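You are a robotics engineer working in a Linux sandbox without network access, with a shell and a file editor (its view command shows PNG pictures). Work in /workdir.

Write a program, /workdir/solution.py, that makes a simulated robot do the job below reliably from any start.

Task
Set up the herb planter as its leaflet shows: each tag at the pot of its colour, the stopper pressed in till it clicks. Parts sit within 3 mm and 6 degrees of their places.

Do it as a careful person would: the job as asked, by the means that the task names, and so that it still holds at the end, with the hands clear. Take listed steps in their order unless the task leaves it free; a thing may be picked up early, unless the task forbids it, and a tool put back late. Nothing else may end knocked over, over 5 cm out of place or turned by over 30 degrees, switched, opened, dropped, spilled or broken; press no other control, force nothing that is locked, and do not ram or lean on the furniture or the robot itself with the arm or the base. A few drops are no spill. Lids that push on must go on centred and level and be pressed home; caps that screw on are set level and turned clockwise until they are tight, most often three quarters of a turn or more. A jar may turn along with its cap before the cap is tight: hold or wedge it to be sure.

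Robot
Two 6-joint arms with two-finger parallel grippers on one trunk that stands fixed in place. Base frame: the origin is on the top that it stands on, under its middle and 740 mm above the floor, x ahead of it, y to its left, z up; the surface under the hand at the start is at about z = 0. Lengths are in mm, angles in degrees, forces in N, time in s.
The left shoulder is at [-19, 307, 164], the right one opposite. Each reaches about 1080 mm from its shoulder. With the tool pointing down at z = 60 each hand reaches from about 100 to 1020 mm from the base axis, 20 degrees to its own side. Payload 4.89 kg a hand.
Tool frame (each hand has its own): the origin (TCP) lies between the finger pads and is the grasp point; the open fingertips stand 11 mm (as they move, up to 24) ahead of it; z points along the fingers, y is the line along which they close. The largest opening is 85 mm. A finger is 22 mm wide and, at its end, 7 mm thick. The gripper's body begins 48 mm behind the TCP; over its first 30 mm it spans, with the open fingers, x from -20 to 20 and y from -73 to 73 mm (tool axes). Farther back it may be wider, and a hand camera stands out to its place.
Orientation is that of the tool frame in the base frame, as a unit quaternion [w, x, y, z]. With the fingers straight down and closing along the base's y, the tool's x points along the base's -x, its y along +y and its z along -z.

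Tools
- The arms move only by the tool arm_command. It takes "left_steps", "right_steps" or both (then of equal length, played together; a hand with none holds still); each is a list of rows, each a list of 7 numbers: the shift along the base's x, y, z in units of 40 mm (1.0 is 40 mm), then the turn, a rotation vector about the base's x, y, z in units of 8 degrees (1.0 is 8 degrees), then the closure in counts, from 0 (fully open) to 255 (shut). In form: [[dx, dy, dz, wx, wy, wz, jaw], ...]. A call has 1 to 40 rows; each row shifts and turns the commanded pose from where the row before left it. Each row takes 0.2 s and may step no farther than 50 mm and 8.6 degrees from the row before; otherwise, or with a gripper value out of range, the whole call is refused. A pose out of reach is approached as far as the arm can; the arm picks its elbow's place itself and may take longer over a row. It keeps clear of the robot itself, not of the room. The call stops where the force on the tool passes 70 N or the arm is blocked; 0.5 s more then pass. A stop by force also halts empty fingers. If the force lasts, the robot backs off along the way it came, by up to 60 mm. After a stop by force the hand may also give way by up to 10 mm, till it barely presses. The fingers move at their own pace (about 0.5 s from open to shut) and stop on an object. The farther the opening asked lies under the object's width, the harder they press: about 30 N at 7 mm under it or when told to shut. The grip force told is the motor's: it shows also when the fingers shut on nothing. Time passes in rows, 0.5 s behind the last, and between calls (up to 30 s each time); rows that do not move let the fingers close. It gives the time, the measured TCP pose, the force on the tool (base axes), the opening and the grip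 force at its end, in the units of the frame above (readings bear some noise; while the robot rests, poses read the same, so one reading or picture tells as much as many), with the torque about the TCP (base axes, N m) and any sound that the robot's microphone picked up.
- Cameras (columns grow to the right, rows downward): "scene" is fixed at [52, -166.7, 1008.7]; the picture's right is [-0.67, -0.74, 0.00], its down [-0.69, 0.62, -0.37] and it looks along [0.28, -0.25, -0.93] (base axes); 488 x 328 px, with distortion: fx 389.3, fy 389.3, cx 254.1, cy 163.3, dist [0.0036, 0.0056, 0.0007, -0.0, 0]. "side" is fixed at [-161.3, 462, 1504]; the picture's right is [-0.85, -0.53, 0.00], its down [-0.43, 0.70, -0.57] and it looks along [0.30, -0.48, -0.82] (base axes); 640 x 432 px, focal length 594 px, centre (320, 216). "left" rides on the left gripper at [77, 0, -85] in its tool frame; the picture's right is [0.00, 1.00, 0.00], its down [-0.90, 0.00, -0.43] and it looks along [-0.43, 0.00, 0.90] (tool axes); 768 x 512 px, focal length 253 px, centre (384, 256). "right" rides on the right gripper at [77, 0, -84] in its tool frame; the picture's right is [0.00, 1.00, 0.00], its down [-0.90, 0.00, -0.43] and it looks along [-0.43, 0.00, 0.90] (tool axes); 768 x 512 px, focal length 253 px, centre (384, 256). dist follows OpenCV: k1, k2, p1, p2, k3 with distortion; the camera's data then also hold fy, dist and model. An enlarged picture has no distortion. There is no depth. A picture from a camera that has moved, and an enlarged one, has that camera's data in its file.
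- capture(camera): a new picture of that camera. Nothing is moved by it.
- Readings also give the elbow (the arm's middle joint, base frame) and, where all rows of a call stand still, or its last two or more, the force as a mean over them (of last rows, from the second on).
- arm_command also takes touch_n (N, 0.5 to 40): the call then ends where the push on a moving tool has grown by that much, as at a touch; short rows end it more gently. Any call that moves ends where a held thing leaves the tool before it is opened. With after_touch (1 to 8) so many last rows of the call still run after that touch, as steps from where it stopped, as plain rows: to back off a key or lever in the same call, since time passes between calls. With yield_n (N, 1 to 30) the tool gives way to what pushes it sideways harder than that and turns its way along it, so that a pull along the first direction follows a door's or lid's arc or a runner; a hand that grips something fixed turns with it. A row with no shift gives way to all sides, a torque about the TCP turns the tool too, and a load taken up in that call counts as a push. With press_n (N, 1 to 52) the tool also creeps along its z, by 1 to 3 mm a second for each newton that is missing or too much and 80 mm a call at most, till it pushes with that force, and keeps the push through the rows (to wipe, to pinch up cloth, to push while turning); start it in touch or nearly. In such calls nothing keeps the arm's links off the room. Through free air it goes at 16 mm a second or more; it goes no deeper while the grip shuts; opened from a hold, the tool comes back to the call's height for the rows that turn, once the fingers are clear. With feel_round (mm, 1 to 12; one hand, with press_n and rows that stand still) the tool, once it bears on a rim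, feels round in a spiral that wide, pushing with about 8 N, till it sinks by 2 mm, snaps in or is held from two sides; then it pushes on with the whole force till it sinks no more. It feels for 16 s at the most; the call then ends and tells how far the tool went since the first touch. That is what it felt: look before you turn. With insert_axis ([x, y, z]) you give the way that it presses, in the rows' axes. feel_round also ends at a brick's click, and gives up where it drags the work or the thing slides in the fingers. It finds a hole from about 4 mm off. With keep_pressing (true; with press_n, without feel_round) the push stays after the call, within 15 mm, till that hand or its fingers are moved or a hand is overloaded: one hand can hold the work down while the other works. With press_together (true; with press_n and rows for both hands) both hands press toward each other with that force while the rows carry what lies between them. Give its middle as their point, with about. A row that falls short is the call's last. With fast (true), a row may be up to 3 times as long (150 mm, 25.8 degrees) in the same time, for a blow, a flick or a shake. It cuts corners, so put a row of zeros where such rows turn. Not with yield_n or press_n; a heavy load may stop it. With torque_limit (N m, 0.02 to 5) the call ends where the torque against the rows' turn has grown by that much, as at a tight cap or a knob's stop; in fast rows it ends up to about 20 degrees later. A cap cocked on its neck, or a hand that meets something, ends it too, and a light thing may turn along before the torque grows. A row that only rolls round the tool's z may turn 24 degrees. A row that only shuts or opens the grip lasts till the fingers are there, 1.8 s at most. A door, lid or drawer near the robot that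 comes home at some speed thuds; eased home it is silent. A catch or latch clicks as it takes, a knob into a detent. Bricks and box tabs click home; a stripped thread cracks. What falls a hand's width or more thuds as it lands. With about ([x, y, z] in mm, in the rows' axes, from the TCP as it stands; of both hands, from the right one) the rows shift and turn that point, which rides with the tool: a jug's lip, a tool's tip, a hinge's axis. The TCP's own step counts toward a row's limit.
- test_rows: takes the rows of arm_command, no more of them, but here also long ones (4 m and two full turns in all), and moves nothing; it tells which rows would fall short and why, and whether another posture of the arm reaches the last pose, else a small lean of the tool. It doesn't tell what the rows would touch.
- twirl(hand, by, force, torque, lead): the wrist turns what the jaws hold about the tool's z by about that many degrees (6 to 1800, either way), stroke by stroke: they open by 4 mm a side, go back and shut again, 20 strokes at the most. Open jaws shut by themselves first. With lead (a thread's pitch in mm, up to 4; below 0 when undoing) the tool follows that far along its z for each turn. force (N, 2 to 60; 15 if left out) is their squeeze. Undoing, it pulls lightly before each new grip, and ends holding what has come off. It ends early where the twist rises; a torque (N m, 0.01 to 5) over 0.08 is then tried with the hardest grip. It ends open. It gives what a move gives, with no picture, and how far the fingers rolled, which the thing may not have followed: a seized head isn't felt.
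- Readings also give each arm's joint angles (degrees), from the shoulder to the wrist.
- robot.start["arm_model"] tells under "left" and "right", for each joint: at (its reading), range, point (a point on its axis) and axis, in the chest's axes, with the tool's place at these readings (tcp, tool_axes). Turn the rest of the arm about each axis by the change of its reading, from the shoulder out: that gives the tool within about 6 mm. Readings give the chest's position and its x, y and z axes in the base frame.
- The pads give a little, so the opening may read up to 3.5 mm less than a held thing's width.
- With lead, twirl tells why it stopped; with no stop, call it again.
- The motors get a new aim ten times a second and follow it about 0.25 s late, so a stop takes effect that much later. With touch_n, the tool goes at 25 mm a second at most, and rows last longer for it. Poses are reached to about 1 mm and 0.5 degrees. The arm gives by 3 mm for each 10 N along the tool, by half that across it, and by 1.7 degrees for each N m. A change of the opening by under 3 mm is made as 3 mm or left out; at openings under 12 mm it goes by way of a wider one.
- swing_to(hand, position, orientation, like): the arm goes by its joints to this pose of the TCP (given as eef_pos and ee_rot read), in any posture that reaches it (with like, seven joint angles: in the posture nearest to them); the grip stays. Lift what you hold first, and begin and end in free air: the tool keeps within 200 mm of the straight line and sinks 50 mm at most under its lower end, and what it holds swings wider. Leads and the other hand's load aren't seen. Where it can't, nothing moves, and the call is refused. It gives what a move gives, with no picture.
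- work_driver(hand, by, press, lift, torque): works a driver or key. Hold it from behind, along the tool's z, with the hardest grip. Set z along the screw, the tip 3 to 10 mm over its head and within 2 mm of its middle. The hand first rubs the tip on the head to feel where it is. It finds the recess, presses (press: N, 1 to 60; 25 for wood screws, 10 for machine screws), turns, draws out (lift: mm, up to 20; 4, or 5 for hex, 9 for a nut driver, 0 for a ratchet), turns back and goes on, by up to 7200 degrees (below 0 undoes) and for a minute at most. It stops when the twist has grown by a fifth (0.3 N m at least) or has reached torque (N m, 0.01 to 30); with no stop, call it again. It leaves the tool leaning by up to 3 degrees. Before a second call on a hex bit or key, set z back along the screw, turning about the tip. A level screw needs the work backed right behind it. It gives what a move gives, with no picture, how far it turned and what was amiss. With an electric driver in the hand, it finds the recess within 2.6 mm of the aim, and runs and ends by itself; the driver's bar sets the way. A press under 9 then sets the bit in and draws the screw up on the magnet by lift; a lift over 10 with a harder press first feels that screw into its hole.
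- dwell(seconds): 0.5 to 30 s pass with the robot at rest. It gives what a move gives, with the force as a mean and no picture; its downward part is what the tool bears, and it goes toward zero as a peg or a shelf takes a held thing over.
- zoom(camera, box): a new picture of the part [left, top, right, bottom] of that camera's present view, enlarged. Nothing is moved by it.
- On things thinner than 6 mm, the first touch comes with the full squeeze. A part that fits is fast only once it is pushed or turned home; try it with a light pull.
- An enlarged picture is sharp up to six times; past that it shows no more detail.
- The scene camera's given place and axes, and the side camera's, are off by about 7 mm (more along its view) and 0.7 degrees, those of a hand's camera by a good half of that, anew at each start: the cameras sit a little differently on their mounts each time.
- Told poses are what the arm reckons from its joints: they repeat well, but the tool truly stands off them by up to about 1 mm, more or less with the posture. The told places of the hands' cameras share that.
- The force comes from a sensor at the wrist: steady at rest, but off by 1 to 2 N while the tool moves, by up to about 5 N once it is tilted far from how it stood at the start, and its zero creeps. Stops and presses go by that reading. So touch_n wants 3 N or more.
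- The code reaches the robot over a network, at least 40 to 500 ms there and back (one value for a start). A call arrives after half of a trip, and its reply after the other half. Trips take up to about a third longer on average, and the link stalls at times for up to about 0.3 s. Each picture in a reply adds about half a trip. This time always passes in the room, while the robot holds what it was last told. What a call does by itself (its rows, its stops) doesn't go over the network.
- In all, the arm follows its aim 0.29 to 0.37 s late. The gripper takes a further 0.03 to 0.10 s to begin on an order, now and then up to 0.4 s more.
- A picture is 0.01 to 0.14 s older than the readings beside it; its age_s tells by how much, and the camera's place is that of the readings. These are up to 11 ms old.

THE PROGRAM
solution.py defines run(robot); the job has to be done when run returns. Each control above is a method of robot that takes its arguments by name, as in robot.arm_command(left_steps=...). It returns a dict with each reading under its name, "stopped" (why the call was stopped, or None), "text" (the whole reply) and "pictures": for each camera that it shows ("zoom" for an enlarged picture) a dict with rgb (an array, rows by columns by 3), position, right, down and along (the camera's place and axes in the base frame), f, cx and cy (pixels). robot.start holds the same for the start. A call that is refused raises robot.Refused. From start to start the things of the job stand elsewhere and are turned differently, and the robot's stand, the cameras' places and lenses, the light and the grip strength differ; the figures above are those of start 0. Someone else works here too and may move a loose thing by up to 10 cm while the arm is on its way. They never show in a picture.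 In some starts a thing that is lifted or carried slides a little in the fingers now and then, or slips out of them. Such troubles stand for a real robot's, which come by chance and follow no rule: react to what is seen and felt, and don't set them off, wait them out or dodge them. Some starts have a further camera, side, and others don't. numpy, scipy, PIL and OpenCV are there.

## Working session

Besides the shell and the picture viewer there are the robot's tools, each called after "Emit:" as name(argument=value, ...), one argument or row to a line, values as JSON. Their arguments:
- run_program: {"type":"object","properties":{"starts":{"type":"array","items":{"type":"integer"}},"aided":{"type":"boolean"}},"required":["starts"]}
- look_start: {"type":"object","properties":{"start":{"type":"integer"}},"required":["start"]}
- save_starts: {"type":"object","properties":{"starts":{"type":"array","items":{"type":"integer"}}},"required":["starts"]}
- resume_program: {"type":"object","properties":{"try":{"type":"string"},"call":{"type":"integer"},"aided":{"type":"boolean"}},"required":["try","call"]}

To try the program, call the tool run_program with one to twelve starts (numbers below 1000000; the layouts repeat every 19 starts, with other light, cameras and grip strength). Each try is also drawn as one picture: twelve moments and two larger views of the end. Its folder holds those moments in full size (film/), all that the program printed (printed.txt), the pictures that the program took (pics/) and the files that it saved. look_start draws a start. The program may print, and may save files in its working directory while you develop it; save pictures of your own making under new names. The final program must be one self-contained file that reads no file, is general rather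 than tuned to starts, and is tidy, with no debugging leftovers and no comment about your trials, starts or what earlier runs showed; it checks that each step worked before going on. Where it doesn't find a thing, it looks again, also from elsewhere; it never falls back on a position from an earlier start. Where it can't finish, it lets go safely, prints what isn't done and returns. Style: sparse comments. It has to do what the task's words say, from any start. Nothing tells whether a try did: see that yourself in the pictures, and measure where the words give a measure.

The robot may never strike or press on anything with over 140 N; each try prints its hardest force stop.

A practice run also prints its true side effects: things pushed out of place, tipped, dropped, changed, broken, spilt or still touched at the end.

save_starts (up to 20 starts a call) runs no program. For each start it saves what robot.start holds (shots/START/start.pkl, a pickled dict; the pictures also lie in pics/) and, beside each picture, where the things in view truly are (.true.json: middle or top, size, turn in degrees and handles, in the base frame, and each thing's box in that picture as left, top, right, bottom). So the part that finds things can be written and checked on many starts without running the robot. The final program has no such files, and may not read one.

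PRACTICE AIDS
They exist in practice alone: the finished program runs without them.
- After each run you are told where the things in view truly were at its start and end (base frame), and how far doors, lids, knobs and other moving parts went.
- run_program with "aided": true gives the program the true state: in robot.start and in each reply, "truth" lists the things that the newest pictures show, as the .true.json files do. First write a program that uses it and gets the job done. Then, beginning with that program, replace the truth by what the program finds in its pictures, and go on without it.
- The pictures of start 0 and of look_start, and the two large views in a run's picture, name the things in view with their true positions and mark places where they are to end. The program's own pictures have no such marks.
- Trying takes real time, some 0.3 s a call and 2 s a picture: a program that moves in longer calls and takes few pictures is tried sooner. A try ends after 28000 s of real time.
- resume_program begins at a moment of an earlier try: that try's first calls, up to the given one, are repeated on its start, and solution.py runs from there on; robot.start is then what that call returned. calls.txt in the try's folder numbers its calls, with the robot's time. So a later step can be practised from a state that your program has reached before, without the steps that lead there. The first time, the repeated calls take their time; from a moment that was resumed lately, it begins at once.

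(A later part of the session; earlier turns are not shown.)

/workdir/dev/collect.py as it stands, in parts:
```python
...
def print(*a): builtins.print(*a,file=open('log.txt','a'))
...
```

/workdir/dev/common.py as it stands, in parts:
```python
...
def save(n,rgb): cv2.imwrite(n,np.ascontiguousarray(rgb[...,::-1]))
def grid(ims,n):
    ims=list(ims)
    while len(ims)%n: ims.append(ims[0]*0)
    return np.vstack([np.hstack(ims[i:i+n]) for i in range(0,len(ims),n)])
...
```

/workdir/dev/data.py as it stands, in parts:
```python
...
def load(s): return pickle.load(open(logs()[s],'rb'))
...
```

View /tmp/a.png

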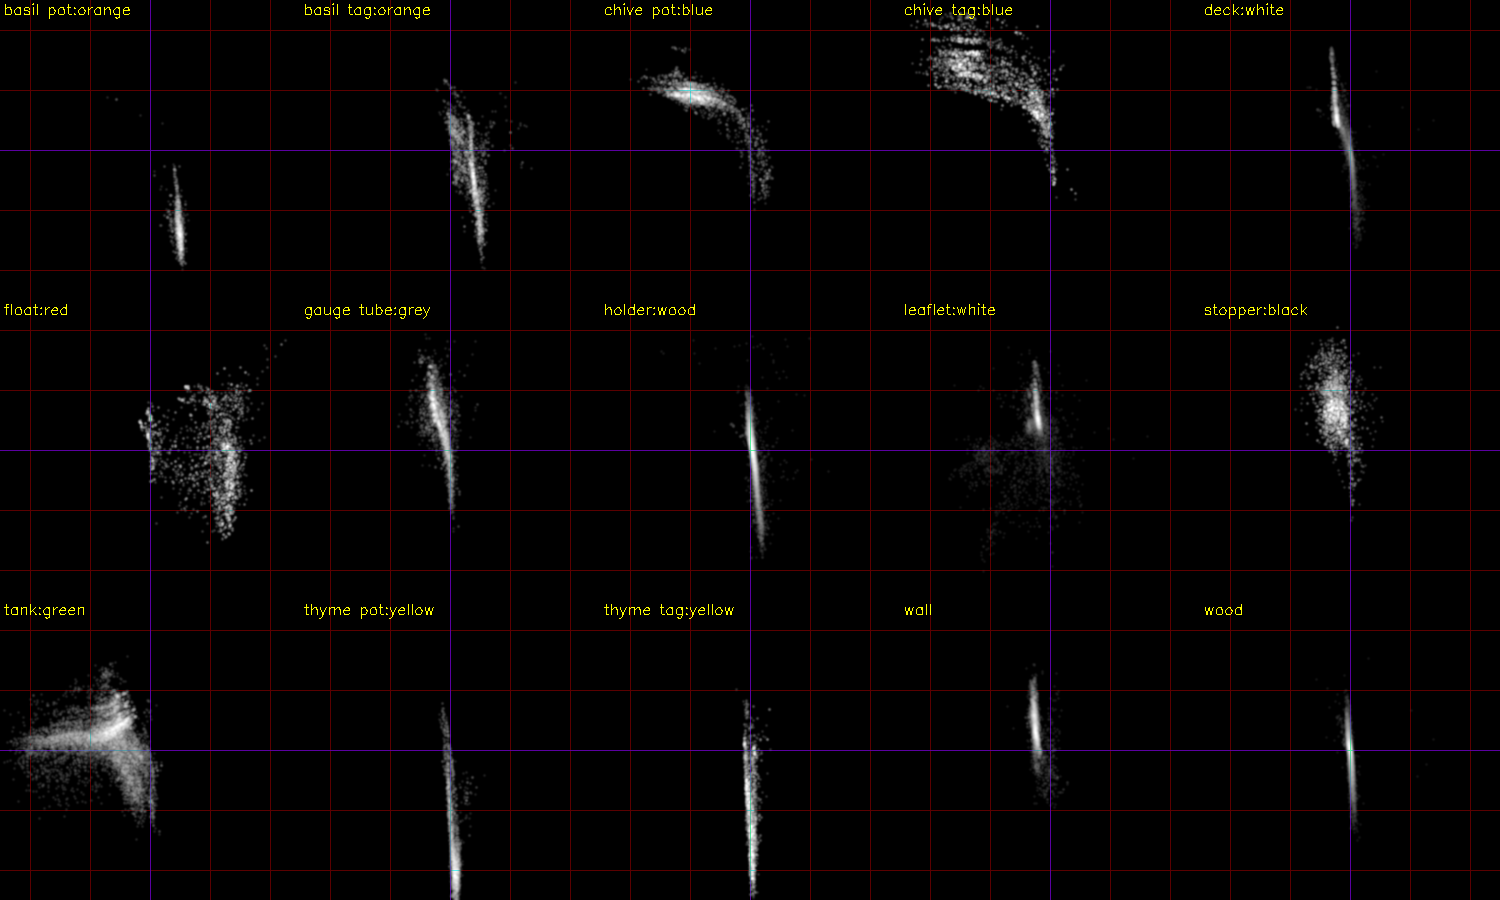

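```bash
cd /workdir; ls; ls dev dev/src; cat dev/src/a_shapes.py dev/src/b_kit.py
```

```text
dev
pics
runs
shots
solution.py
start0
dev:
collect.py
common.py
data.py
explib.py
mock.py
src

dev/src:
a_shapes.py
b_kit.py
c_arm.py
d_view0.py
e_mover.py
"""Sets up the herb planter in the leaflet's order: deck, stopper, gauge tube, float, pots, tags.

Lengths are in mm, angles in degrees, poses are 4 x 4 matrices in the robot's base frame.
"""
from collections import namedtuple
from itertools import product

import cv2
import numpy as np
from scipy.sparse.csgraph import dijkstra
from scipy.spatial import ConvexHull
from scipy.spatial.transform import Rotation

X, Y, Z = np.eye(3)
inv = np.linalg.inv


class Trouble(Exception):
    """A step did not go as planned."""


def norm(v):
    return np.sqrt(np.einsum("...i,...i", v, v))


def unit(v):
    return v / np.maximum(norm(v), 1e-9)[..., None]


def frame(rotation=np.eye(3), position=(0, 0, 0)):
    pose = np.eye(4)
    pose[:3, :3], pose[:3, 3] = rotation, position
    return pose


def shift(x=0.0, y=0.0, z=0.0):
    return frame(position=(x, y, z))


def turn(axis, degrees=1.0):
    return frame(Rotation.from_rotvec(np.multiply(axis, degrees), degrees=True).as_matrix())


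def carry(pose, points):
    return np.asarray(points, float) @ pose[:3, :3].T + pose[:3, 3]


def twist(start, end):
    """Rotation vector, in base axes, from one pose to another."""
    return Rotation.from_matrix(end[:3, :3] @ start[:3, :3].T).as_rotvec(degrees=True)


def tilt(pose):
    return np.degrees(np.arccos(np.clip(pose[..., 2, 2], -1, 1)))


# ---------------------------------------------------------------- shapes

class Solid:
    """A convex piece of a thing."""

    def __init__(self, points, colour=None, is_round=False):
        self.points, self.colour, self.is_round = np.array(points, float), colour, is_round
        self.low, self.high = self.points.min(0), self.points.max(0)
        hull = ConvexHull(self.points)
        self.planes = np.unique(hull.equations.round(6), axis=0)
        edges = []
        for i, j in product(range(len(hull.simplices)), range(3)):
            k = hull.neighbors[i, j]
            a, b = hull.equations[i, :3], hull.equations[k, :3]
            if k > i and a @ b < 0.99999:
                edges += segments(self.points[np.delete(hull.simplices[i], j)], a, b)
        self.edges = np.array(edges)

    def distance(self, points):
        if self.is_round:
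            gaps = np.stack([norm(points[:, :2]) - self.high[0], points[:, 2] - self.high[2],
                             self.low[2] - points[:, 2]], 1)
        elif len(self.planes) > 6:
            gaps = np.maximum(points - self.high, self.low - points)
        else:
            gaps = points @ self.planes[:, :3].T + self.planes[:, 3]
        return norm(np.maximum(gaps, 0)) + np.minimum(gaps.max(1), 0)

    def entry(self, eye, points):
        """Where the rays from eye enter, 1 being at the points; inf for those that miss."""
        gap = self.planes[:, :3] @ eye + self.planes[:, 3]
        slope = (points - eye) @ self.planes[:, :3].T
        at = -gap / np.where(np.abs(slope) < 1e-9, 1e-9, slope)
        first = np.where(slope < 0, at, 0).max(1)
        return np.where(first < np.where(slope >= 0, at, np.inf).min(1), first, np.inf)


def segments(line, face, other_face):
    """A polyline cut into short edges, each with the normals of the two faces that meet in it."""
    edges = []
    for a, b in zip(line[:-1], line[1:]):
        cuts = np.linspace(a, b, int(min(norm(b - a) // 10, 40)) + 2)
        edges += [(p, q, face, other_face) for p, q in zip(cuts[:-1], cuts[1:])]
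    return edges


def circle(x, y, z, radius, sides=40):
    a = np.linspace(0, 2 * np.pi, sides + 1)
    return np.stack([x + radius * np.cos(a), y + radius * np.sin(a), np.full(sides + 1, z)], 1)


def oblong(x, y, z, length, width):
    corners = [(1, 1), (-1, 1), (-1, -1), (1, -1), (1, 1)]
    return np.array([(x + i * length / 2, y + j * width / 2, z) for i, j in corners])


def lathe(profile, colour=None):
    return Solid(np.vstack([circle(0, 0, z, radius)[:-1] for radius, z in profile]), colour, True)


def block(length, width, bottom, top, colour=None, fillet=0.0):
    half = np.array([length, width, top - bottom]) / 2 - fillet
    bulges = fillet * unit(np.array([b for b in product((0, 1), repeat=3) if any(b)], float))
    corners = [sign * (half + bulge) for sign in product((-1, 1), repeat=3) for bulge in bulges]
    return Solid(np.unique(corners, axis=0) + (bottom + top) / 2 * Z, colour)


class Thing:
    """Convex pieces, and lines marked on upward faces, at a pose (None while not found)."""

    def __init__(self, name, solids, marks=(), pose=None):
        self.name, self.solids, self.pose = name, solids, pose
        self.marks = np.array([e for line in marks for e in segments(line, Z, Z)]).reshape(-1, 4, 3)
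        points = np.vstack([s.points for s in solids])
        self.low, self.high = points.min(0), points.max(0)
        self.middle, self.radius = (self.low + self.high) / 2, norm(self.high - self.low) / 2

    @property
    def centre(self):
        return carry(self.pose, self.middle)

    def distance(self, points, within=np.inf):
        local = carry(inv(self.pose), points)
        gaps = norm(np.maximum(np.maximum(local - self.high, self.low - local), 0))
        near = gaps < within
        if near.any():
            gaps[near] = np.min([s.distance(local[near]) for s in self.solids], 0)
        return gaps

    def entry(self, eye, points):
        back = inv(self.pose)
        eye, points = carry(back, eye), carry(back, points)
        rays, result = unit(points - eye), np.full(len(points), np.inf)
        near = norm(np.cross(rays, self.middle - eye)) < self.radius
        if near.any():
            result[near] = np.min([s.entry(eye, points[near]) for s in self.solids], 0)
        return result

    def balls(self):
        """Balls (x, y, z, radius) that fill the thing, in its own frame."""
        balls = []
        for s in self.solids:
            size = s.high - s.low
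            radius = size[0] / 2 if s.is_round else max(size.min() / 2, size.max() / 28)
            spans = [np.linspace(a + radius, b - radius, int((b - a) / (1.7 * radius)) + 1)
                     if b - a > 2.01 * radius else [(a + b) / 2] for a, b in zip(s.low, s.high)]
            balls += [(*p, radius) for p in product(*spans)]
        return np.array(balls)


# ---------------------------------------------------------------- the kit

TANK_TOP, DECK_TOP, HOLDER_TOP = 68.0, 17.0, 23.0
DECK_ON_TANK = shift(z=61)
HERBS = (("orange", "basil", -100, 92, 27), ("blue", "chive", -30, 114, 21), ("yellow", "thyme", 40, 88, 24))
ROUND = [turn(Z, a) for a in range(0, 360, 15)]

# width between the pads, play on each side of it when open, ends of the line that they pinch
Grip = namedtuple("Grip", "width play low high")


class Part(Thing):
    """A thing to be fitted: seat is its place on the deck, sink how far it goes in below the rim."""

    def __init__(self, name, solids, grip, seat, sink, symmetry, marks=(), lying=None):
        super().__init__(name, solids, marks)
        self.grip, self.seat, self.sink, self.symmetry, self.lying = grip, seat, sink, symmetry, lying
        self.fitted = False


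def make_tank():
    return Thing("tank", [block(290, 102, 0, TANK_TOP, "green", 1.0)], [oblong(0, 0, TANK_TOP, 282, 94)])


def make_holder():
    holes = [circle(x, 30, HOLDER_TOP, radius) for x, radius in ((-55, 8.4), (0, 4.4), (55, 9.4))]
    return Thing("holder", [block(170, 120, 0, HOLDER_TOP, "wood")], holes)


def make_leaflet():
    section = ((-96.5, 0), (96.5, 265), (96.5, 0))
    return Thing("leaflet", [Solid([(x, y, z) for x in (-210, 210) for y, z in section], "white")])


def make_parts():
    """The loose parts, in the order of the leaflet's steps."""
    holes = [circle(106, -20, DECK_TOP, 9.4), circle(106, 21, DECK_TOP, 8.4)]
    for _, _, x, _, _ in HERBS:
        holes += [circle(x, 9, DECK_TOP, 24.4), oblong(x, -33, DECK_TOP, 12.8, 5.8)]
    parts = [
        Part("deck", [block(290, 102, 7, DECK_TOP, "white"), block(279, 91, 0, 7)],
             Grip(21, 14, (5, 9, 7), (5, 9, 17)), np.eye(4), 7, [np.eye(4)], holes),
        Part("stopper", [lathe([(11, 9), (12, 10), (12, 23), (11, 24)], "black"),
                         lathe([(8, 0), (9, 1), (9, 9)], "black")],
             Grip(24, 6, 10 * Z, 23 * Z), shift(106, -20, 8), 9, ROUND, lying=90),
        Part("gauge tube", [lathe([(11, 40), (11, 61), (10, 62)], "grey"), lathe([(7, 0), (8, 1), (8, 40)], "grey")],
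             Grip(22, 6, 40 * Z, 61 * Z), shift(106, 21, -23), 40, ROUND, lying=87),
        Part("float", [lathe([(6, 56), (7, 57), (7, 71), (6, 72)], "red"), lathe([(3, 0), (4, 1), (4, 56)], "pale")],
             Grip(14, 6, 57 * Z, 71 * Z), shift(106, 21, -17), 56, ROUND, lying=87)]
    for colour, herb, x, height, spread in HERBS:
        solids = [lathe([(28, 44), (28, 56)], colour), lathe([(19, 0), (24, 44)], colour),
                  lathe([(spread, 56), (spread, height)])]
        parts.append(Part(f"{herb} pot", solids, Grip(56, 7, 44 * Z, 56 * Z), shift(x, 9, -27), 44, ROUND, lying=78))
    for colour, herb, x, _, _ in (HERBS[2], HERBS[0], HERBS[1]):
        solids = [block(40, 5, 18, 44, colour, 1.0), block(12, 5, 0, 18, colour, 0.5)]
        parts.append(Part(f"{herb} tag", solids, Grip(40, 2.4, 19 * Z, 43 * Z), shift(x, -33, -1), 18,
                          [np.eye(4), turn(Z, 180)], lying=90))
    return parts
```

```bash
cd /workdir; cat dev/src/c_arm.py dev/src/d_view0.py dev/src/e_mover.py
```

```text
# ---------------------------------------------------------------- arms

DOWN = frame(np.diag([-1.0, 1.0, -1.0]))
CAMERA = shift(77, 0, -83.5) @ turn(Y, -25.5) @ turn(Z, 90)
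JOINT_PACE = np.array([1.0, 1.0, 0.8, 0.4, 0.4, 0.3])
MAST = np.array([(0, 0, 10, 55), (0, 0, 55, 45), (55, 0, 110, 32), (10, 0, 110, 36), (-40, 0, 110, 36),
                 (-85, 0, 110, 36), (-114, -46, 850, 110), (0, -130, 960, 110)]
                + [(-160 * t, 6, 110 + 654 * t, 36) for t in np.linspace(0, 1, 18)])


def fingertip(opening):
    """How far the fingertips stand ahead of the TCP."""
    return np.sqrt(57.5 ** 2 - (opening / 2 - 5.5) ** 2) - 33


def hand_balls(opening):
    """Balls (x, y, z, radius, room wanted around it) that cover the hand, in the tool frame."""
    y, z = opening / 2, fingertip(opening)
    balls = [(x, y + 3.5, z - back, 3.7, 3) for x in (-7.4, 0, 7.4) for back in (3.7, 10, 18, 26, 34)]
    balls += [(x, y + 7, z - back, 5.5, 4) for x in (-2.5, 2.5) for back in (11.5, 20, 29)]
    balls += [(0, y + 10, z - 43, 11, 8), (0, y + 22, z - 50, 11, 8), (0, 46, -78, 14, 8)]
    knuckle, elbow = np.array([y + 23, z - 52]), np.array([55 + opening / 9, -64 - opening / 4])
    balls += [(x, *(knuckle + t * (elbow - knuckle)), 9, 8) for x in (-6, 6) for t in (0.15, 0.55, 1)]
    inner, pivot = np.array([y + 7.7, z - 45]), np.array([13, -77])
    balls += [(x, *(inner + t * (pivot - inner)), 7, 5) for x in (-13, 13) for t in (0, 0.25, 0.5, 0.75)]
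    balls += [(x, -v, *rest) for x, v, *rest in balls]
    balls += [(0, v, -66, 19, 5) for v in (-14, 14)] + [(0, 0, -92, 38, 10), (-37, 0, -102, 24, 10)]
    balls += [(0, 0, back, 43, 14) for back in (-125, -165, -212, -262)]
    return np.array(balls + [(85, 0, -97, 26, 10), (55, 0, -112, 12, 10)])


class Arm:
    """One arm: its readings and its kinematics."""

    def __init__(self, name, start):
        self.name, self.side = name, -1 if name == "left" else 1
        model = start["arm_model"][name]
        self.base = np.add(model["point"][0], start["chest position"])
        self.limits = np.delete(model["range"], 2, 0).T + [[4], [-4]]
        self.mount, self.bias = np.eye(4), np.eye(4)
        self.held, self.hold = None, None
        self.read(start)
        self.opening = min(self.width, 85.0)

    def read(self, reply):
        w, x, y, z = reply[self.name + "_ee_rot"]
        self.reading = frame(Rotation.from_quat([x, y, z, w]).as_matrix(), reply[self.name + "_eef_pos"])
        self.joints = np.delete(reply[self.name + "_joint angles"], 2)
        self.width = reply[self.name + "_grip_width"]
        self.force = np.array(reply[self.name + "_contact_force"])

    @property
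    def tool(self):
        return self.reading @ self.bias

    def forward(self, joints):
        """Tool poses, and balls (x, y, z, radius) along the links, for rows of joint angles."""
        pan, lift, bend, pitch, yaw, roll = np.radians(np.atleast_2d(joints)).T[..., None]
        out = np.cos(pan) * X + self.side * np.sin(pan) * Y
        across = self.side * np.cross(Z, out)
        upper, fore, riser = (np.sin(a) * out + np.cos(a) * Z for a in (lift, lift + bend, lift + bend - pitch))
        neck = self.side * np.cross(across, riser)
        shoulder = self.base + 138 * across
        elbow = shoulder + 425 * upper
        wrist = elbow - 131 * across + 392 * fore
        along = np.cos(yaw) * across - np.sin(yaw) * riser
        thumb = -np.cos(roll) * neck - self.side * np.sin(roll) * np.cross(along, neck)
        tools = np.tile(np.eye(4), (len(out), 1, 1))
        tools[:, :3] = np.stack([thumb, np.cross(along, thumb), along,
                                 wrist + 127 * across + 100 * neck + 242 * along], 2)
        links = [(self.base + 0 * out, Z, (-150, -100), 73), (self.base + 0 * out, Z, (-40, 15), 62),
                 (self.base, across, (60, 110, 155), 61), (shoulder, upper, (70, 140, 210, 280, 350), 52),
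                 (elbow, across, (10, -50, -110), 57), (wrist, -fore, range(330, 0, -55), 41),
                 (wrist, across, (-20, 30, 80, 125), 42), (wrist + 127 * across, neck, (50, 105), 42)]
        balls = [np.hstack([start + step * way, np.full((len(out), 1), radius)])
                 for start, way, steps, radius in links for step in steps]
        return tools, np.stack(balls, 1)

    def inverse(self, tools):
        """Joint angles for tool poses, with elbow and wrist as at the start; nan where out of reach."""
        tools = np.reshape(tools, (-1, 4, 4))
        thumb, along = tools[:, :3, 0], tools[:, :3, 2]
        wrist = tools[:, :3, 3] - 242 * along - self.base
        with np.errstate(invalid="ignore", divide="ignore"):
            pan = self.side * np.arctan2(wrist[:, 1], wrist[:, 0]) - np.arcsin(134 / norm(wrist[:, :2]))
            out = np.cos(pan)[:, None] * X + self.side * np.sin(pan)[:, None] * Y
            across = self.side * np.cross(Z, out)
            yaw = np.arccos((across * along).sum(1))
            riser = (np.cos(yaw)[:, None] * across - along) / np.sin(yaw)[:, None]
            neck = self.side * np.cross(across, riser)
            far, high = ((wrist - 100 * neck) * out).sum(1), (wrist - 100 * neck)[:, 2]
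            bend = np.arccos((far ** 2 + high ** 2 - 425 ** 2 - 392 ** 2) / (2 * 425 * 392))
            lift = np.arctan2(far, high) - np.arctan2(392 * np.sin(bend), 425 + 392 * np.cos(bend))
            pitch = lift + bend - np.arctan2((riser * out).sum(1), riser[:, 2])
            roll = np.arctan2(-self.side * (thumb * np.cross(along, neck)).sum(1), -(thumb * neck).sum(1))
            joints = np.degrees(np.stack([pan, lift, bend, pitch, yaw, roll], 1))
            good = ((joints > self.limits[0]) & (joints < self.limits[1])).all(1)
            good &= (joints[:, 2] > 20) & (np.abs(joints[:, 4] - 90) < 70)
        return np.where(good[:, None], joints, np.nan)

    def balls(self, joints=None, opening=None):
        """All of the arm as balls (x, y, z, radius)."""
        tools, links = self.forward(self.joints if joints is None else joints)
        hand = hand_balls(min(self.width, 85) if opening is None else opening)
        return np.vstack([links[0], np.c_[carry(self.tool if joints is None else tools[0], hand[:, :3]), hand[:, 3]]])


def behind_balls(eye, points, balls):
    """Which points are hidden from the eye by balls (x, y, z, radius)."""
    offsets, rays = balls[:, :3] - eye, unit(points - eye)
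    outside = (offsets ** 2).sum(1) - balls[:, 3] ** 2
    along = rays @ offsets.T
    inside = along ** 2 - outside
    depth = along - np.sqrt(np.maximum(inside, 0))
    return ((inside > 0) & (outside > 0) & (along > 0) & (depth < norm(points - eye)[:, None])).any(1)


# ---------------------------------------------------------------- moving

CRUISE = 135.0


def line(start, end, step=40.0, degrees=8.0):
    """Poses from just after start to end, in even steps."""
    move, spin = end[:3, 3] - start[:3, 3], twist(start, end)
    count = int(max(norm(move) / step, norm(spin) / degrees)) + 1
    return [frame(turn(spin, t)[:3, :3] @ start[:3, :3], start[:3, 3] + t * move)
            for t in np.arange(1, count + 1) / count]


def ball_gaps(centres, balls):
    """Distance from each of centres (n, k, 3) to the nearest of balls (m, 4) or (n, m, 4)."""
    others = np.swapaxes(balls[..., :3], -1, -2)
    squares = (centres ** 2).sum(-1)[..., None] + (others ** 2).sum(-2)[..., None, :] - 2 * centres @ others
    return (np.sqrt(np.maximum(squares, 0)) - balls[..., None, :, 3]).min(-1)


class Mover:
    """Moves the arms, clear of each other and of the things that it has been told of."""

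    def __init__(self, robot):
        self.robot = robot
        self.arms = [Arm(name, robot.start) for name in ("right", "left")]
        self.things = []
        self.random = np.random.default_rng(0)

    def other(self, arm):
        return self.arms[arm is self.arms[0]]

    def standing(self):
        """The things whose place is known and that no hand holds."""
        return [t for t in self.things if t.pose is not None and all(t is not a.held for a in self.arms)]

    def rows(self, arm, poses):
        jaw = float(np.clip((85.1 - arm.opening) * 3, 0, 255))
        return [[*((b[:3, 3] - a[:3, 3]) / 40).tolist(), *(twist(a, b) / 8).tolist(), jaw]
                for a, b in zip([arm.tool] + list(poses), poses)]

    def command(self, arm, poses, **options):
        """Runs through tool poses; gives the last reply."""
        rows = self.rows(arm, poses)
        for first in range(0, len(rows), 40):
            try:
                reply = self.robot.arm_command(**{arm.name + "_steps": rows[first:first + 40]}, **options)
            except self.robot.Refused as refusal:
                raise Trouble(f"a move was refused: {refusal}") from refusal
            for each in self.arms:
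                each.read(reply)
            if "left the tool" in (reply["stopped"] or ""):
                raise Trouble("what the hand held has slipped out")
            if reply["stopped"]:
                break
        return reply

    def follow(self, arm, poses):
        """Runs through free air, and checks that the hand got there."""
        reply = self.command(arm, list(poses) + [poses[-1]])
        if reply["stopped"] or norm(arm.tool[:3, 3] - poses[-1][:3, 3]) > 6 or norm(twist(arm.tool, poses[-1])) > 3:
            raise Trouble(f"the {arm.name} hand fell short: {reply['stopped']}")

    def set_jaws(self, arm, opening):
        arm.opening = opening
        self.command(arm, [arm.tool] * 3)

    def load(self, arm, opening, hold=None, part=None):
        """Balls (x, y, z, radius, room wanted) of the hand and of what it holds, in the tool frame."""
        balls = hand_balls(np.clip(opening, 0, 85))
        if part is None:
            return balls
        held = part.balls()
        return np.vstack([balls, np.c_[carry(hold, held[:, :3]), held[:, 3], np.full(len(held), 7.0)]])

    def room(self, arm, joints, load, skip=(), other_joints=None, floor=0.0):
        """Room around the arm as a share of the room wanted: a row for each posture, a column for each obstacle."""
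        joints = np.atleast_2d(joints)
        things = [t for t in self.standing() if t not in skip]
        room = np.full((len(joints), len(things) + 3), -9.0)
        good = ~np.isnan(joints[:, 0])
        if not good.any():
            return room
        tools, links = arm.forward(joints[good])
        hand = load[:, :3] @ np.swapaxes(tools[:, :3, :3], 1, 2) + tools[:, None, :3, 3]
        centres = np.concatenate([links[:, 4:, :3], hand], 1)
        radii = np.r_[links[0, 4:, 3], load[:, 3]]
        wanted = np.r_[np.full(links.shape[1] - 4, 16.0), load[:, 4]]
        gaps = [t.distance(centres.reshape(-1, 3), 110).reshape(centres.shape[:2]) for t in things]
        fixed = np.vstack([MAST, self.other(arm).balls(other_joints)])
        gaps.append(ball_gaps(centres, fixed[fixed[:, 3] > 8]) - 6)
        own = np.full(centres.shape[:2], np.inf)
        outer = len(load) + 6
        own[:, -outer:] = ball_gaps(centres[:, -outer:], links[:, :11]) - 4
        front = np.r_[np.zeros(links.shape[1] - 4, bool), load[:, 2] > -170]
        own[:, front] = np.minimum(own[:, front], ball_gaps(centres[:, front], links[:, 11:21]) - 4)
        low = centres[..., 2].copy()
        low[:, -len(load):] -= floor
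        room[good] = np.stack([((g - radii) / wanted).min(1) for g in gaps + [own, low]], 1)
        return room

    def lowest(self, tool, load):
        return (carry(tool, load[:, :3])[:, 2] - load[:, 3]).min()

    def rise(self, arm, tool, load):
        """The pose straight above, at cruising height or as near to it as there is room."""
        heights = np.arange(0, max(CRUISE - self.lowest(tool, load), 0) + 10, 10)
        poses = np.array([shift(z=h) @ tool for h in heights])
        room = self.room(arm, arm.inverse(poses), load).min(1)
        blocked = np.flatnonzero(room < min(room[0], 1.5) - 0.2)
        poses, room = poses[:blocked[0] if len(blocked) else None], room[:blocked[0] if len(blocked) else None]
        return poses[np.flatnonzero(room >= min(room.max(), 1.5))[-1]]

    def sweep(self, arm, start, end, step=40.0, degrees=8.0):
        """Postures along the straight way between two postures, in steps of the tool no longer than given."""
        tools = arm.forward(np.linspace(start, end, 25))[0]
        turns = np.einsum("nij,nij->n", tools[1:, :3, :3], tools[:-1, :3, :3])
        pace = max(norm(np.diff(tools[:, :3, 3], axis=0)).max() / step,
                   np.degrees(np.arccos(min((turns.min() - 1) / 2, 1))) / degrees,
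                   np.abs(end - start).max() / 24 / 10)
        return np.linspace(start, end, int(24 * pace) + 2)[1:]

    def route(self, arm, start, end, load):
        """Postures at which to change course, on a short free way from start to end."""
        ends = np.array([start, end])
        floor = max(min(CRUISE, *(self.lowest(t, load) for t in arm.forward(ends)[0])) - 45, 0)
        at_ends = self.room(arm, ends, load, floor=floor)
        for margin, count in ((2.0, 0), (2.0, 150), (1.2, 400), (0.8, 700)):
            need = np.minimum(at_ends.min(0) - 0.1, margin)
            spread = self.random.uniform(0.1, 1, (count, 1)) * (30, 30, 35, 40, 25, 45)
            nodes = start + self.random.random((count, 1)) * (end - start) + self.random.normal(size=(count, 6)) * spread
            nodes = nodes[np.isfinite(arm.inverse(arm.forward(nodes)[0])[:, 0])] if count else nodes
            nodes = nodes[((nodes > arm.limits[0]) & (nodes < arm.limits[1])).all(1)]
            if len(nodes):
                nodes = nodes[(self.room(arm, nodes, load, floor=floor) >= margin).all(1)
                              & (tilt(arm.forward(nodes)[0] @ DOWN) < max(50, *tilt(arm.forward(ends)[0] @ DOWN)))]
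            nodes = np.vstack([ends, nodes])
            lengths = norm((nodes[:, None] - nodes) * JOINT_PACE) + 8
            free = set()
            for _ in range(150):
                previous = dijkstra(lengths, indices=1, return_predecessors=True)[1]
                if previous[0] < 0:
                    break
                path = [0]
                while path[-1] != 1:
                    path.append(previous[path[-1]])
                for a, b in zip(path, path[1:]):
                    if (a, b) not in free:
                        postures = self.sweep(arm, nodes[a], nodes[b], 12, 5)
                        if (self.room(arm, postures, load, floor=floor) < need).any():
                            lengths[a, b] = lengths[b, a] = np.inf
                            break
                        free.add((a, b))
                else:
                    return nodes[path]
        raise Trouble(f"there is no free way for the {arm.name} arm")

    def travel(self, arm, goal):
        """Takes the hand to a pose: straight if that is near and free, else up, across and down."""
        width = max(arm.width, arm.opening)
        load = self.load(arm, width, arm.hold, arm.held)
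        if np.isnan(arm.inverse(goal)[0, 0]):
            raise Trouble(f"the {arm.name} arm does not reach there")
        if norm(goal[:3, 3] - arm.tool[:3, 3]) < 60 and norm(twist(arm.tool, goal)) < 20:
            joints = arm.inverse(np.array([arm.tool] + line(arm.tool, goal, 8, 3)))
            room = self.room(arm, joints, load)
            if np.abs(np.diff(joints, axis=0)).max() < 20 and (room >= np.minimum(room[[0, -1]].min(0) - 0.1, 1.5)).all():
                return self.follow(arm, line(arm.tool, goal, 20))
        first, last = self.rise(arm, arm.tool, load), self.rise(arm, goal, load)
        start = arm.inverse(first)[0]
        stops = self.route(arm, arm.joints if np.isnan(start[0]) else start, arm.inverse(last)[0], load)
        poses = line(arm.tool, first, 30) + [first]
        for a, b in zip(stops, stops[1:]):
            poses += list(arm.forward(self.sweep(arm, a, b))[0])
            poses.append(poses[-1])
        self.follow(arm, poses + line(last, goal, 30))

    def parks(self, arm):
        """Postures, high over the table, in which an arm can wait."""
        pans = (10, 45, -30) if arm.side > 0 else (-25, 10)
        return [np.array([pan, -20, 70, 50, 90, 0.0]) for pan in pans]

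    def park(self, arm, joints=None):
        joints = self.parks(arm)[0] if joints is None else joints
        if np.abs(arm.joints - joints).max() > 3:
            self.travel(arm, arm.forward(joints)[0][0])

    def vantage(self, arm, target, distance, unlike=(), other_joints=None, skip=()):
        """The cost and tool pose of the best free view of a point, from a direction unlike those given."""
        aim = shift(*carry(CAMERA, distance * np.array([0, -0.2, 0.98])))
        tools = np.array([shift(*target) @ turn(Z, spin) @ turn(Y, -lean) @ turn(X, roll) @ DOWN @ inv(aim)
                          for spin, lean, roll in product(range(0, 360, 20), (-15, 0, 15, 35), (0, -25, 25))])
        joints, load = arm.inverse(tools), self.load(arm, max(arm.width, arm.opening), arm.hold, arm.held)
        room = self.room(arm, joints, load, other_joints=other_joints, floor=60).min(1)
        eyes = (tools @ CAMERA)[:, :3, 3]
        cost = norm((joints - arm.joints) * JOINT_PACE) / 100 + tilt(tools @ DOWN) / 40 + 4 * np.maximum(2.5 - room, 0)
        for direction in unlike:
            cost += 5 * np.maximum(1 - norm(unit(eyes - target) - direction) / 0.6, 0)
        spots = target + 25 * np.array([0 * Z, X, -X, Y, -Y])
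        others = np.vstack([MAST, self.other(arm).balls(other_joints)])
        best = (np.inf, None)
        for i in [i for i in np.argsort(cost) if room[i] > 1]:
            if cost[i] > best[0]:
                break
            hidden = behind_balls(eyes[i], spots, np.vstack([arm.forward(joints[i])[1][0], others]))
            for thing in self.standing():
                if thing not in skip:
                    hidden |= thing.entry(eyes[i], spots) < 0.97
            total = cost[i] + 8 * hidden[0] + 6 * hidden.mean()
            if total < best[0]:
                best = (total, tools[i])
        return best
```

```bash
cd /workdir; cat dev/collect.py dev/mock.py dev/data.py dev/common.py
```

```text
import pickle,time,builtins
def print(*a): builtins.print(*a,file=open('log.txt','a'))
NAMES={'planter deck':'deck','filler stopper':'stopper','gauge tube':'gauge tube','gauge float':'float','orange basil pot':'basil pot','blue chive pot':'chive pot','yellow thyme pot':'thyme pot','orange basil tag':'basil tag','blue chive tag':'chive tag','yellow thyme tag':'thyme tag','planter tank':'tank','planter parts holder':'holder','herb planter leaflet':'leaflet'}
def run(robot):
    M=Mover(robot); R,L=M.arms
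    M.things=make_parts()+[make_tank(),make_holder(),make_leaflet()]
    D={t.name:t for t in M.things}; TR={}; log=[]
    def truth(r):
        T=r['truth'];T=T['things'] if isinstance(T,dict) else T
        for t in T:
            if t['name'] in NAMES:
                n=NAMES[t['name']];TR[n]=t
                D[n].pose=shift(*t['centre'])@turn(Z,t['yaw'])@turn(X,t['tilt'])@shift(*-D[n].middle)
    def snap(arm,tag):
        r=robot.capture(camera=arm.name);truth(r)
        log.append(dict(tag=tag,pic=r['pictures'][arm.name],arm=arm.name,state={a.name:(a.joints,a.width,a.tool) for a in M.arms},truth=dict(TR)))
    truth(robot.start)
    try:
        M.follow(L,line(L.tool,shift(330,140,470)@DOWN)); M.follow(R,line(R.tool,shift(330,-280,470)@DOWN))
        snap(R,'s');snap(L,'s')
        if D['tank'].pose is None: D['tank'].pose=shift(433,-360)@turn(Z,-90)
        c=D['tank'].centre; wy=c[1]-440; bx=c[0]+305
        M.things+=[Thing('wall',[block(3000,400,0,2000)],pose=shift(0,wy-200)),Thing('back',[block(400,3000,0,2000)],pose=shift(bx+200)),
                   Thing('sill',[block(2000,140,240,290)],pose=shift(bx-1420,wy))]
        def look(p,d,tag,unlike=(),skip=()):
            t0=time.time();p=np.array(p,float)
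            opts=[(M.vantage(a,p,d,unlike,M.parks(M.other(a))[0],skip),a) for a in M.arms]
            (cost,tool),a=min(opts,key=lambda o:o[0][0])
            t1=time.time()
            if tool is None: print('no view',tag);return
            M.park(M.other(a));M.travel(a,tool);snap(a,tag)
            print(tag,a.name,[round(o[0][0],2) for o in opts],np.round(tool[:3,3]),np.round(a.joints),round(t1-t0,1),round(time.time()-t1,1))
        look((350,c[1]+280,30),400,'s');look((380,wy+130,30),400,'s');look((170,c[1]-170,30),400,'s')
        for n in ('stopper','gauge tube','basil tag','tank','deck','thyme pot','chive pot','basil pot'):
            if D[n].pose is not None: look(D[n].centre,260 if n in('tank','deck') else 200,n,skip=[D[n]])
            else: print('unseen',n)
    except Trouble as t: print('TROUBLE',t)
    pickle.dump(dict(start=robot.start,log=log),open('log.pkl','wb'))
import sys; sys.path.insert(0,'/workdir/dev')
from common import *
from scipy.spatial.transform import Rotation
class Mock:
    class Refused(Exception): pass
    def __init__(s,start,G):
        s.start=dict(load_start(start)); s.T=list(truth(start).values()); s.start['truth']=s.T; s.G=G
        s.r={k:v for k,v in s.start.items() if k!='pictures'}
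        s.arms={n:G['Arm'](n,s.start) for n in ('left','right')}; s.nrows=0; s.calls=0
    def arm_command(s,**k):
        s.calls+=1
        for n,a in s.arms.items():
            for row in k.get(n+'_steps',[]):
                s.nrows+=1
                assert np.linalg.norm(row[:3])*40<=50 and np.linalg.norm(row[3:6])*8<=8.6,row
                T=a.reading; T[:3,3]+=np.array(row[:3])*40; T[:3,:3]=Rotation.from_rotvec(np.array(row[3:6])*8,degrees=True).as_matrix()@T[:3,:3]
                q=a.inverse(T)[0]
                if np.isnan(q[0]): print('mock: unreachable',T[:3,3]);continue
                if np.abs(q-a.joints).max()>30: print('mock: jump',q,a.joints)
                a.joints=q; a.width=85.1-row[6]/3
            x,y,z,w=Rotation.from_matrix(a.reading[:3,:3]).as_quat()
            s.r.update({n+'_eef_pos':a.reading[:3,3].copy(),n+'_ee_rot':[w,x,y,z],n+'_joint angles':np.insert(a.joints,2,0),n+'_grip_width':a.width})
        return dict(s.r)
    def capture(s,camera): return dict(pictures={camera:None},truth=s.T)
import sys; sys.path.insert(0,'/workdir/dev')
from common import *
def logs():
    out={}
    for f in sorted(glob.glob('/workdir/runs/01[45]_*/log.pkl')):
        out[int(f.split('start')[1].split('/')[0])]=f
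    return out
def load(s): return pickle.load(open(logs()[s],'rb'))
import re
def source(*names):
    return ''.join(open(f).read() for f in sorted(glob.glob('/workdir/dev/src/*.py')) if os.path.basename(f)[0] in names or not names)
NAMES={'planter deck':'deck','filler stopper':'stopper','gauge tube':'gauge tube','gauge float':'float','orange basil pot':'basil pot','blue chive pot':'chive pot','yellow thyme pot':'thyme pot','orange basil tag':'basil tag','blue chive tag':'chive tag','yellow thyme tag':'thyme tag','planter tank':'tank','planter parts holder':'holder','herb planter leaflet':'leaflet'}
import pickle,json,glob,os
import numpy as np, cv2
def load_start(s):
    return pickle.load(open(f'/workdir/shots/{s}/start.pkl','rb'))
def truth(s):
    T={}
    for f in glob.glob(f'/workdir/shots/{s}/pics/*.true.json'):
        for t in json.load(open(f))['things']: T[t['name']]=t
    return T
def load_pic(path):
    p=json.load(open(path[:-4]+'.json'))
    for k in ('position','right','down','along'): p[k]=np.array(p[k],float)
    p['rgb']=cv2.imread(path)[...,::-1].copy()
    return p
def proj(p,X):
    d=np.asarray(X,float)-p['position']
    z=d@p['along']
    return np.stack([p['cx']+p['f']*(d@p['right'])/z,p['cy']+p.get('fy',p['f'])*(d@p['down'])/z],-1)
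def ray(p,uv):
    uv=np.asarray(uv,float)
    return p['along']+((uv[...,0]-p['cx'])/p['f'])[...,None]*p['right']+((uv[...,1]-p['cy'])/p.get('fy',p['f']))[...,None]*p['down']
def onz(p,uv,z):
    r=ray(p,uv); return p['position']+r*((z-p['position'][2])/r[...,2])[...,None]
def warp(p,o,ex,ey,w,h):
    u,v=np.meshgrid(np.arange(w),np.arange(h))
    X=np.asarray(o,float)+u[...,None]*np.asarray(ex,float)+v[...,None]*np.asarray(ey,float)
    m=(proj(p,X)-0.5).astype(np.float32)
    return cv2.remap(p['rgb'],m[...,0],m[...,1],cv2.INTER_CUBIC)
def save(n,rgb): cv2.imwrite(n,np.ascontiguousarray(rgb[...,::-1]))
def grid(ims,n):
    ims=list(ims)
    while len(ims)%n: ims.append(ims[0]*0)
    return np.vstack([np.hstack(ims[i:i+n]) for i in range(0,len(ims),n)])
def pk(run,n): return pickle.load(open(glob.glob(f'/workdir/runs/{run:03d}_*/{n}.pkl')[0],'rb'))
def tri(obs):
    A=np.zeros((3,3));b=np.zeros(3)
    for o,d in obs:
        d=d/np.linalg.norm(d);M=np.eye(3)-np.outer(d,d);A+=M;b+=M@o
    X=np.linalg.solve(A,b)
    return np.round(X),[round(float(np.linalg.norm(np.cross(X-o,d/np.linalg.norm(d)))),1) for o,d in obs]
```

```bash
cd /workdir; cat > /tmp/v.py <<'E'
import sys; sys.path.insert(0,'/workdir/dev')
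from data import *
L=load(20)
for e in L['log']: print(e['tag'],e['arm'],np.round(e['pic']['position']),{k:v for k,v in e['pic'].items() if k not in('rgb','position','right','down','along')})
print(L['log'][-1]['truth'])
save('/tmp/a.png',grid([L['log'][i]['pic']['rgb'] for i in (0,2,3,4)],2))
save('/tmp/b.png',grid([L['log'][i]['pic']['rgb'] for i in (5,7,8,9)],2))
E
python /tmp/v.py
```

```text
s right [ 252. -280.  553.] {'f': 253.2, 'cx': 384.0, 'cy': 256.0, 'age_s': 0.038}
s left [253. 139. 554.] {'f': 253.2, 'cx': 384.0, 'cy': 256.0, 'age_s': 0.036}
s left [259. 103. 419.] {'f': 253.2, 'cx': 384.0, 'cy': 256.0, 'age_s': 0.038}
s right [ 362. -424.  418.] {'f': 253.2, 'cx': 384.0, 'cy': 256.0, 'age_s': 0.017}
s right [ 177. -380.  430.] {'f': 253.2, 'cx': 384.0, 'cy': 256.0, 'age_s': 0.018}
stopper right [ 458. -523.  211.] {'f': 253.2, 'cx': 384.0, 'cy': 256.0, 'age_s': 0.049}
gauge tube right [ 196. -408.  225.] {'f': 253.2, 'cx': 384.0, 'cy': 256.0, 'age_s': 0.043}
basil tag right [ 307. -516.  221.] {'f': 253.2, 'cx': 384.0, 'cy': 256.0, 'age_s': 0.046}
tank right [ 393. -272.  286.] {'f': 253.2, 'cx': 384.0, 'cy': 256.0, 'age_s': 0.03}
deck right [ 245. -195.  236.] {'f': 253.2, 'cx': 384.0, 'cy': 256.0, 'age_s': 0.037}
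thyme pot right [234.  55. 238.] {'f': 253.2, 'cx': 384.0, 'cy': 256.0, 'age_s': 0.041}
chive pot right [468.  56. 251.] {'f': 253.2, 'cx': 384.0, 'cy': 256.0, 'age_s': 0.038}
basil pot right [340. 142. 240.] {'f': 253.2, 'cx': 384.0, 'cy': 256.0, 'age_s': 0.044}
{'deck': {'name': 'planter deck', 'centre': [127.0, -153.0, 9.0], 'size': [290.0, 102.0, 17.0], 'yaw': 5.0, 'tilt': 0, 'foot_top_z': [0.0, 17.0]}, 'basil pot': {'name': 'orange basil pot', 'centre': [305.0, 111.0, 46.0], 'size': [56.0, 56.0, 92.0], 'yaw': -132.0, 'tilt': 0, 'foot_top_z': [0.0, 92.0]}, 'basil tag': {'name': 'orange basil tag', 'centre': [345.0, -486.0, 27.0], 'size': [40.0, 5.0, 44.0], 'yaw': -81.0, 'tilt': 0, 'foot_top_z': [5.0, 49.0]}, 'chive pot': {'name': 'blue chive pot', 'centre': [423.0, 40.0, 57.0], 'size': [56.0, 56.0, 114.0], 'yaw': -21.0, 'tilt': 0, 'foot_top_z': [0.0, 114.0]}, 'chive tag': {'name': 'blue chive tag', 'centre': [353.0, -540.0, 27.0], 'size': [40.0, 5.0, 44.0], 'yaw': -81.0, 'tilt': 0, 'foot_top_z': [5.0, 49.0]}, 'thyme pot': {'name': 'yellow thyme pot', 'centre': [198.0, 25.0, 44.0], 'size': [56.0, 56.0, 88.0], 'yaw': -101.0, 'tilt': 0, 'foot_top_z': [0.0, 88.0]}, 'thyme tag': {'name': 'yellow thyme tag', 'centre': [336.0, -431.0, 27.0], 'size': [40.0, 5.0, 44.0], 'yaw': -81.0, 'tilt': 0, 'foot_top_z': [5.0, 49.0]}, 'gauge tube': {'name': 'gauge tube', 'centre': [242.0, -392.0, 31.0], 'size': [22.0, 22.0, 62.0], 'yaw': -3.0, 'tilt': 0, 'foot_top_z': [0.0, 62.0]}, 'float': {'name': 'gauge float', 'centre': [406.0, -476.0, 41.0], 'size': [14.0, 14.0, 72.0], 'yaw': -81.0, 'tilt': 0, 'foot_top_z': [5.0, 77.0]}, 'stopper': {'name': 'filler stopper', 'centre': [457.0, -527.0, 12.0], 'size': [25.0, 25.0, 24.0], 'yaw': 79.0, 'tilt': 0, 'foot_top_z': [0.0, 24.0]}, 'leaflet': {'name':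 'herb planter leaflet', 'centre': [572.0, -227.0, 133.0], 'size': [420.0, 193.0, 265.0], 'yaw': -90.0, 'tilt': 0, 'foot_top_z': [0.0, 265.0]}, 'holder': {'name': 'planter parts holder', 'centre': [376.0, -481.0, 12.0], 'size': [170.0, 120.0, 23.0], 'yaw': -81.0, 'tilt': 0, 'foot_top_z': [0.0, 23.0]}, 'tank': {'name': 'planter tank', 'centre': [383.0, -210.0, 34.0], 'size': [290.0, 102.0, 68.0], 'yaw': -90.0, 'tilt': 0, 'foot_top_z': [0.0, 68.0]}}
```

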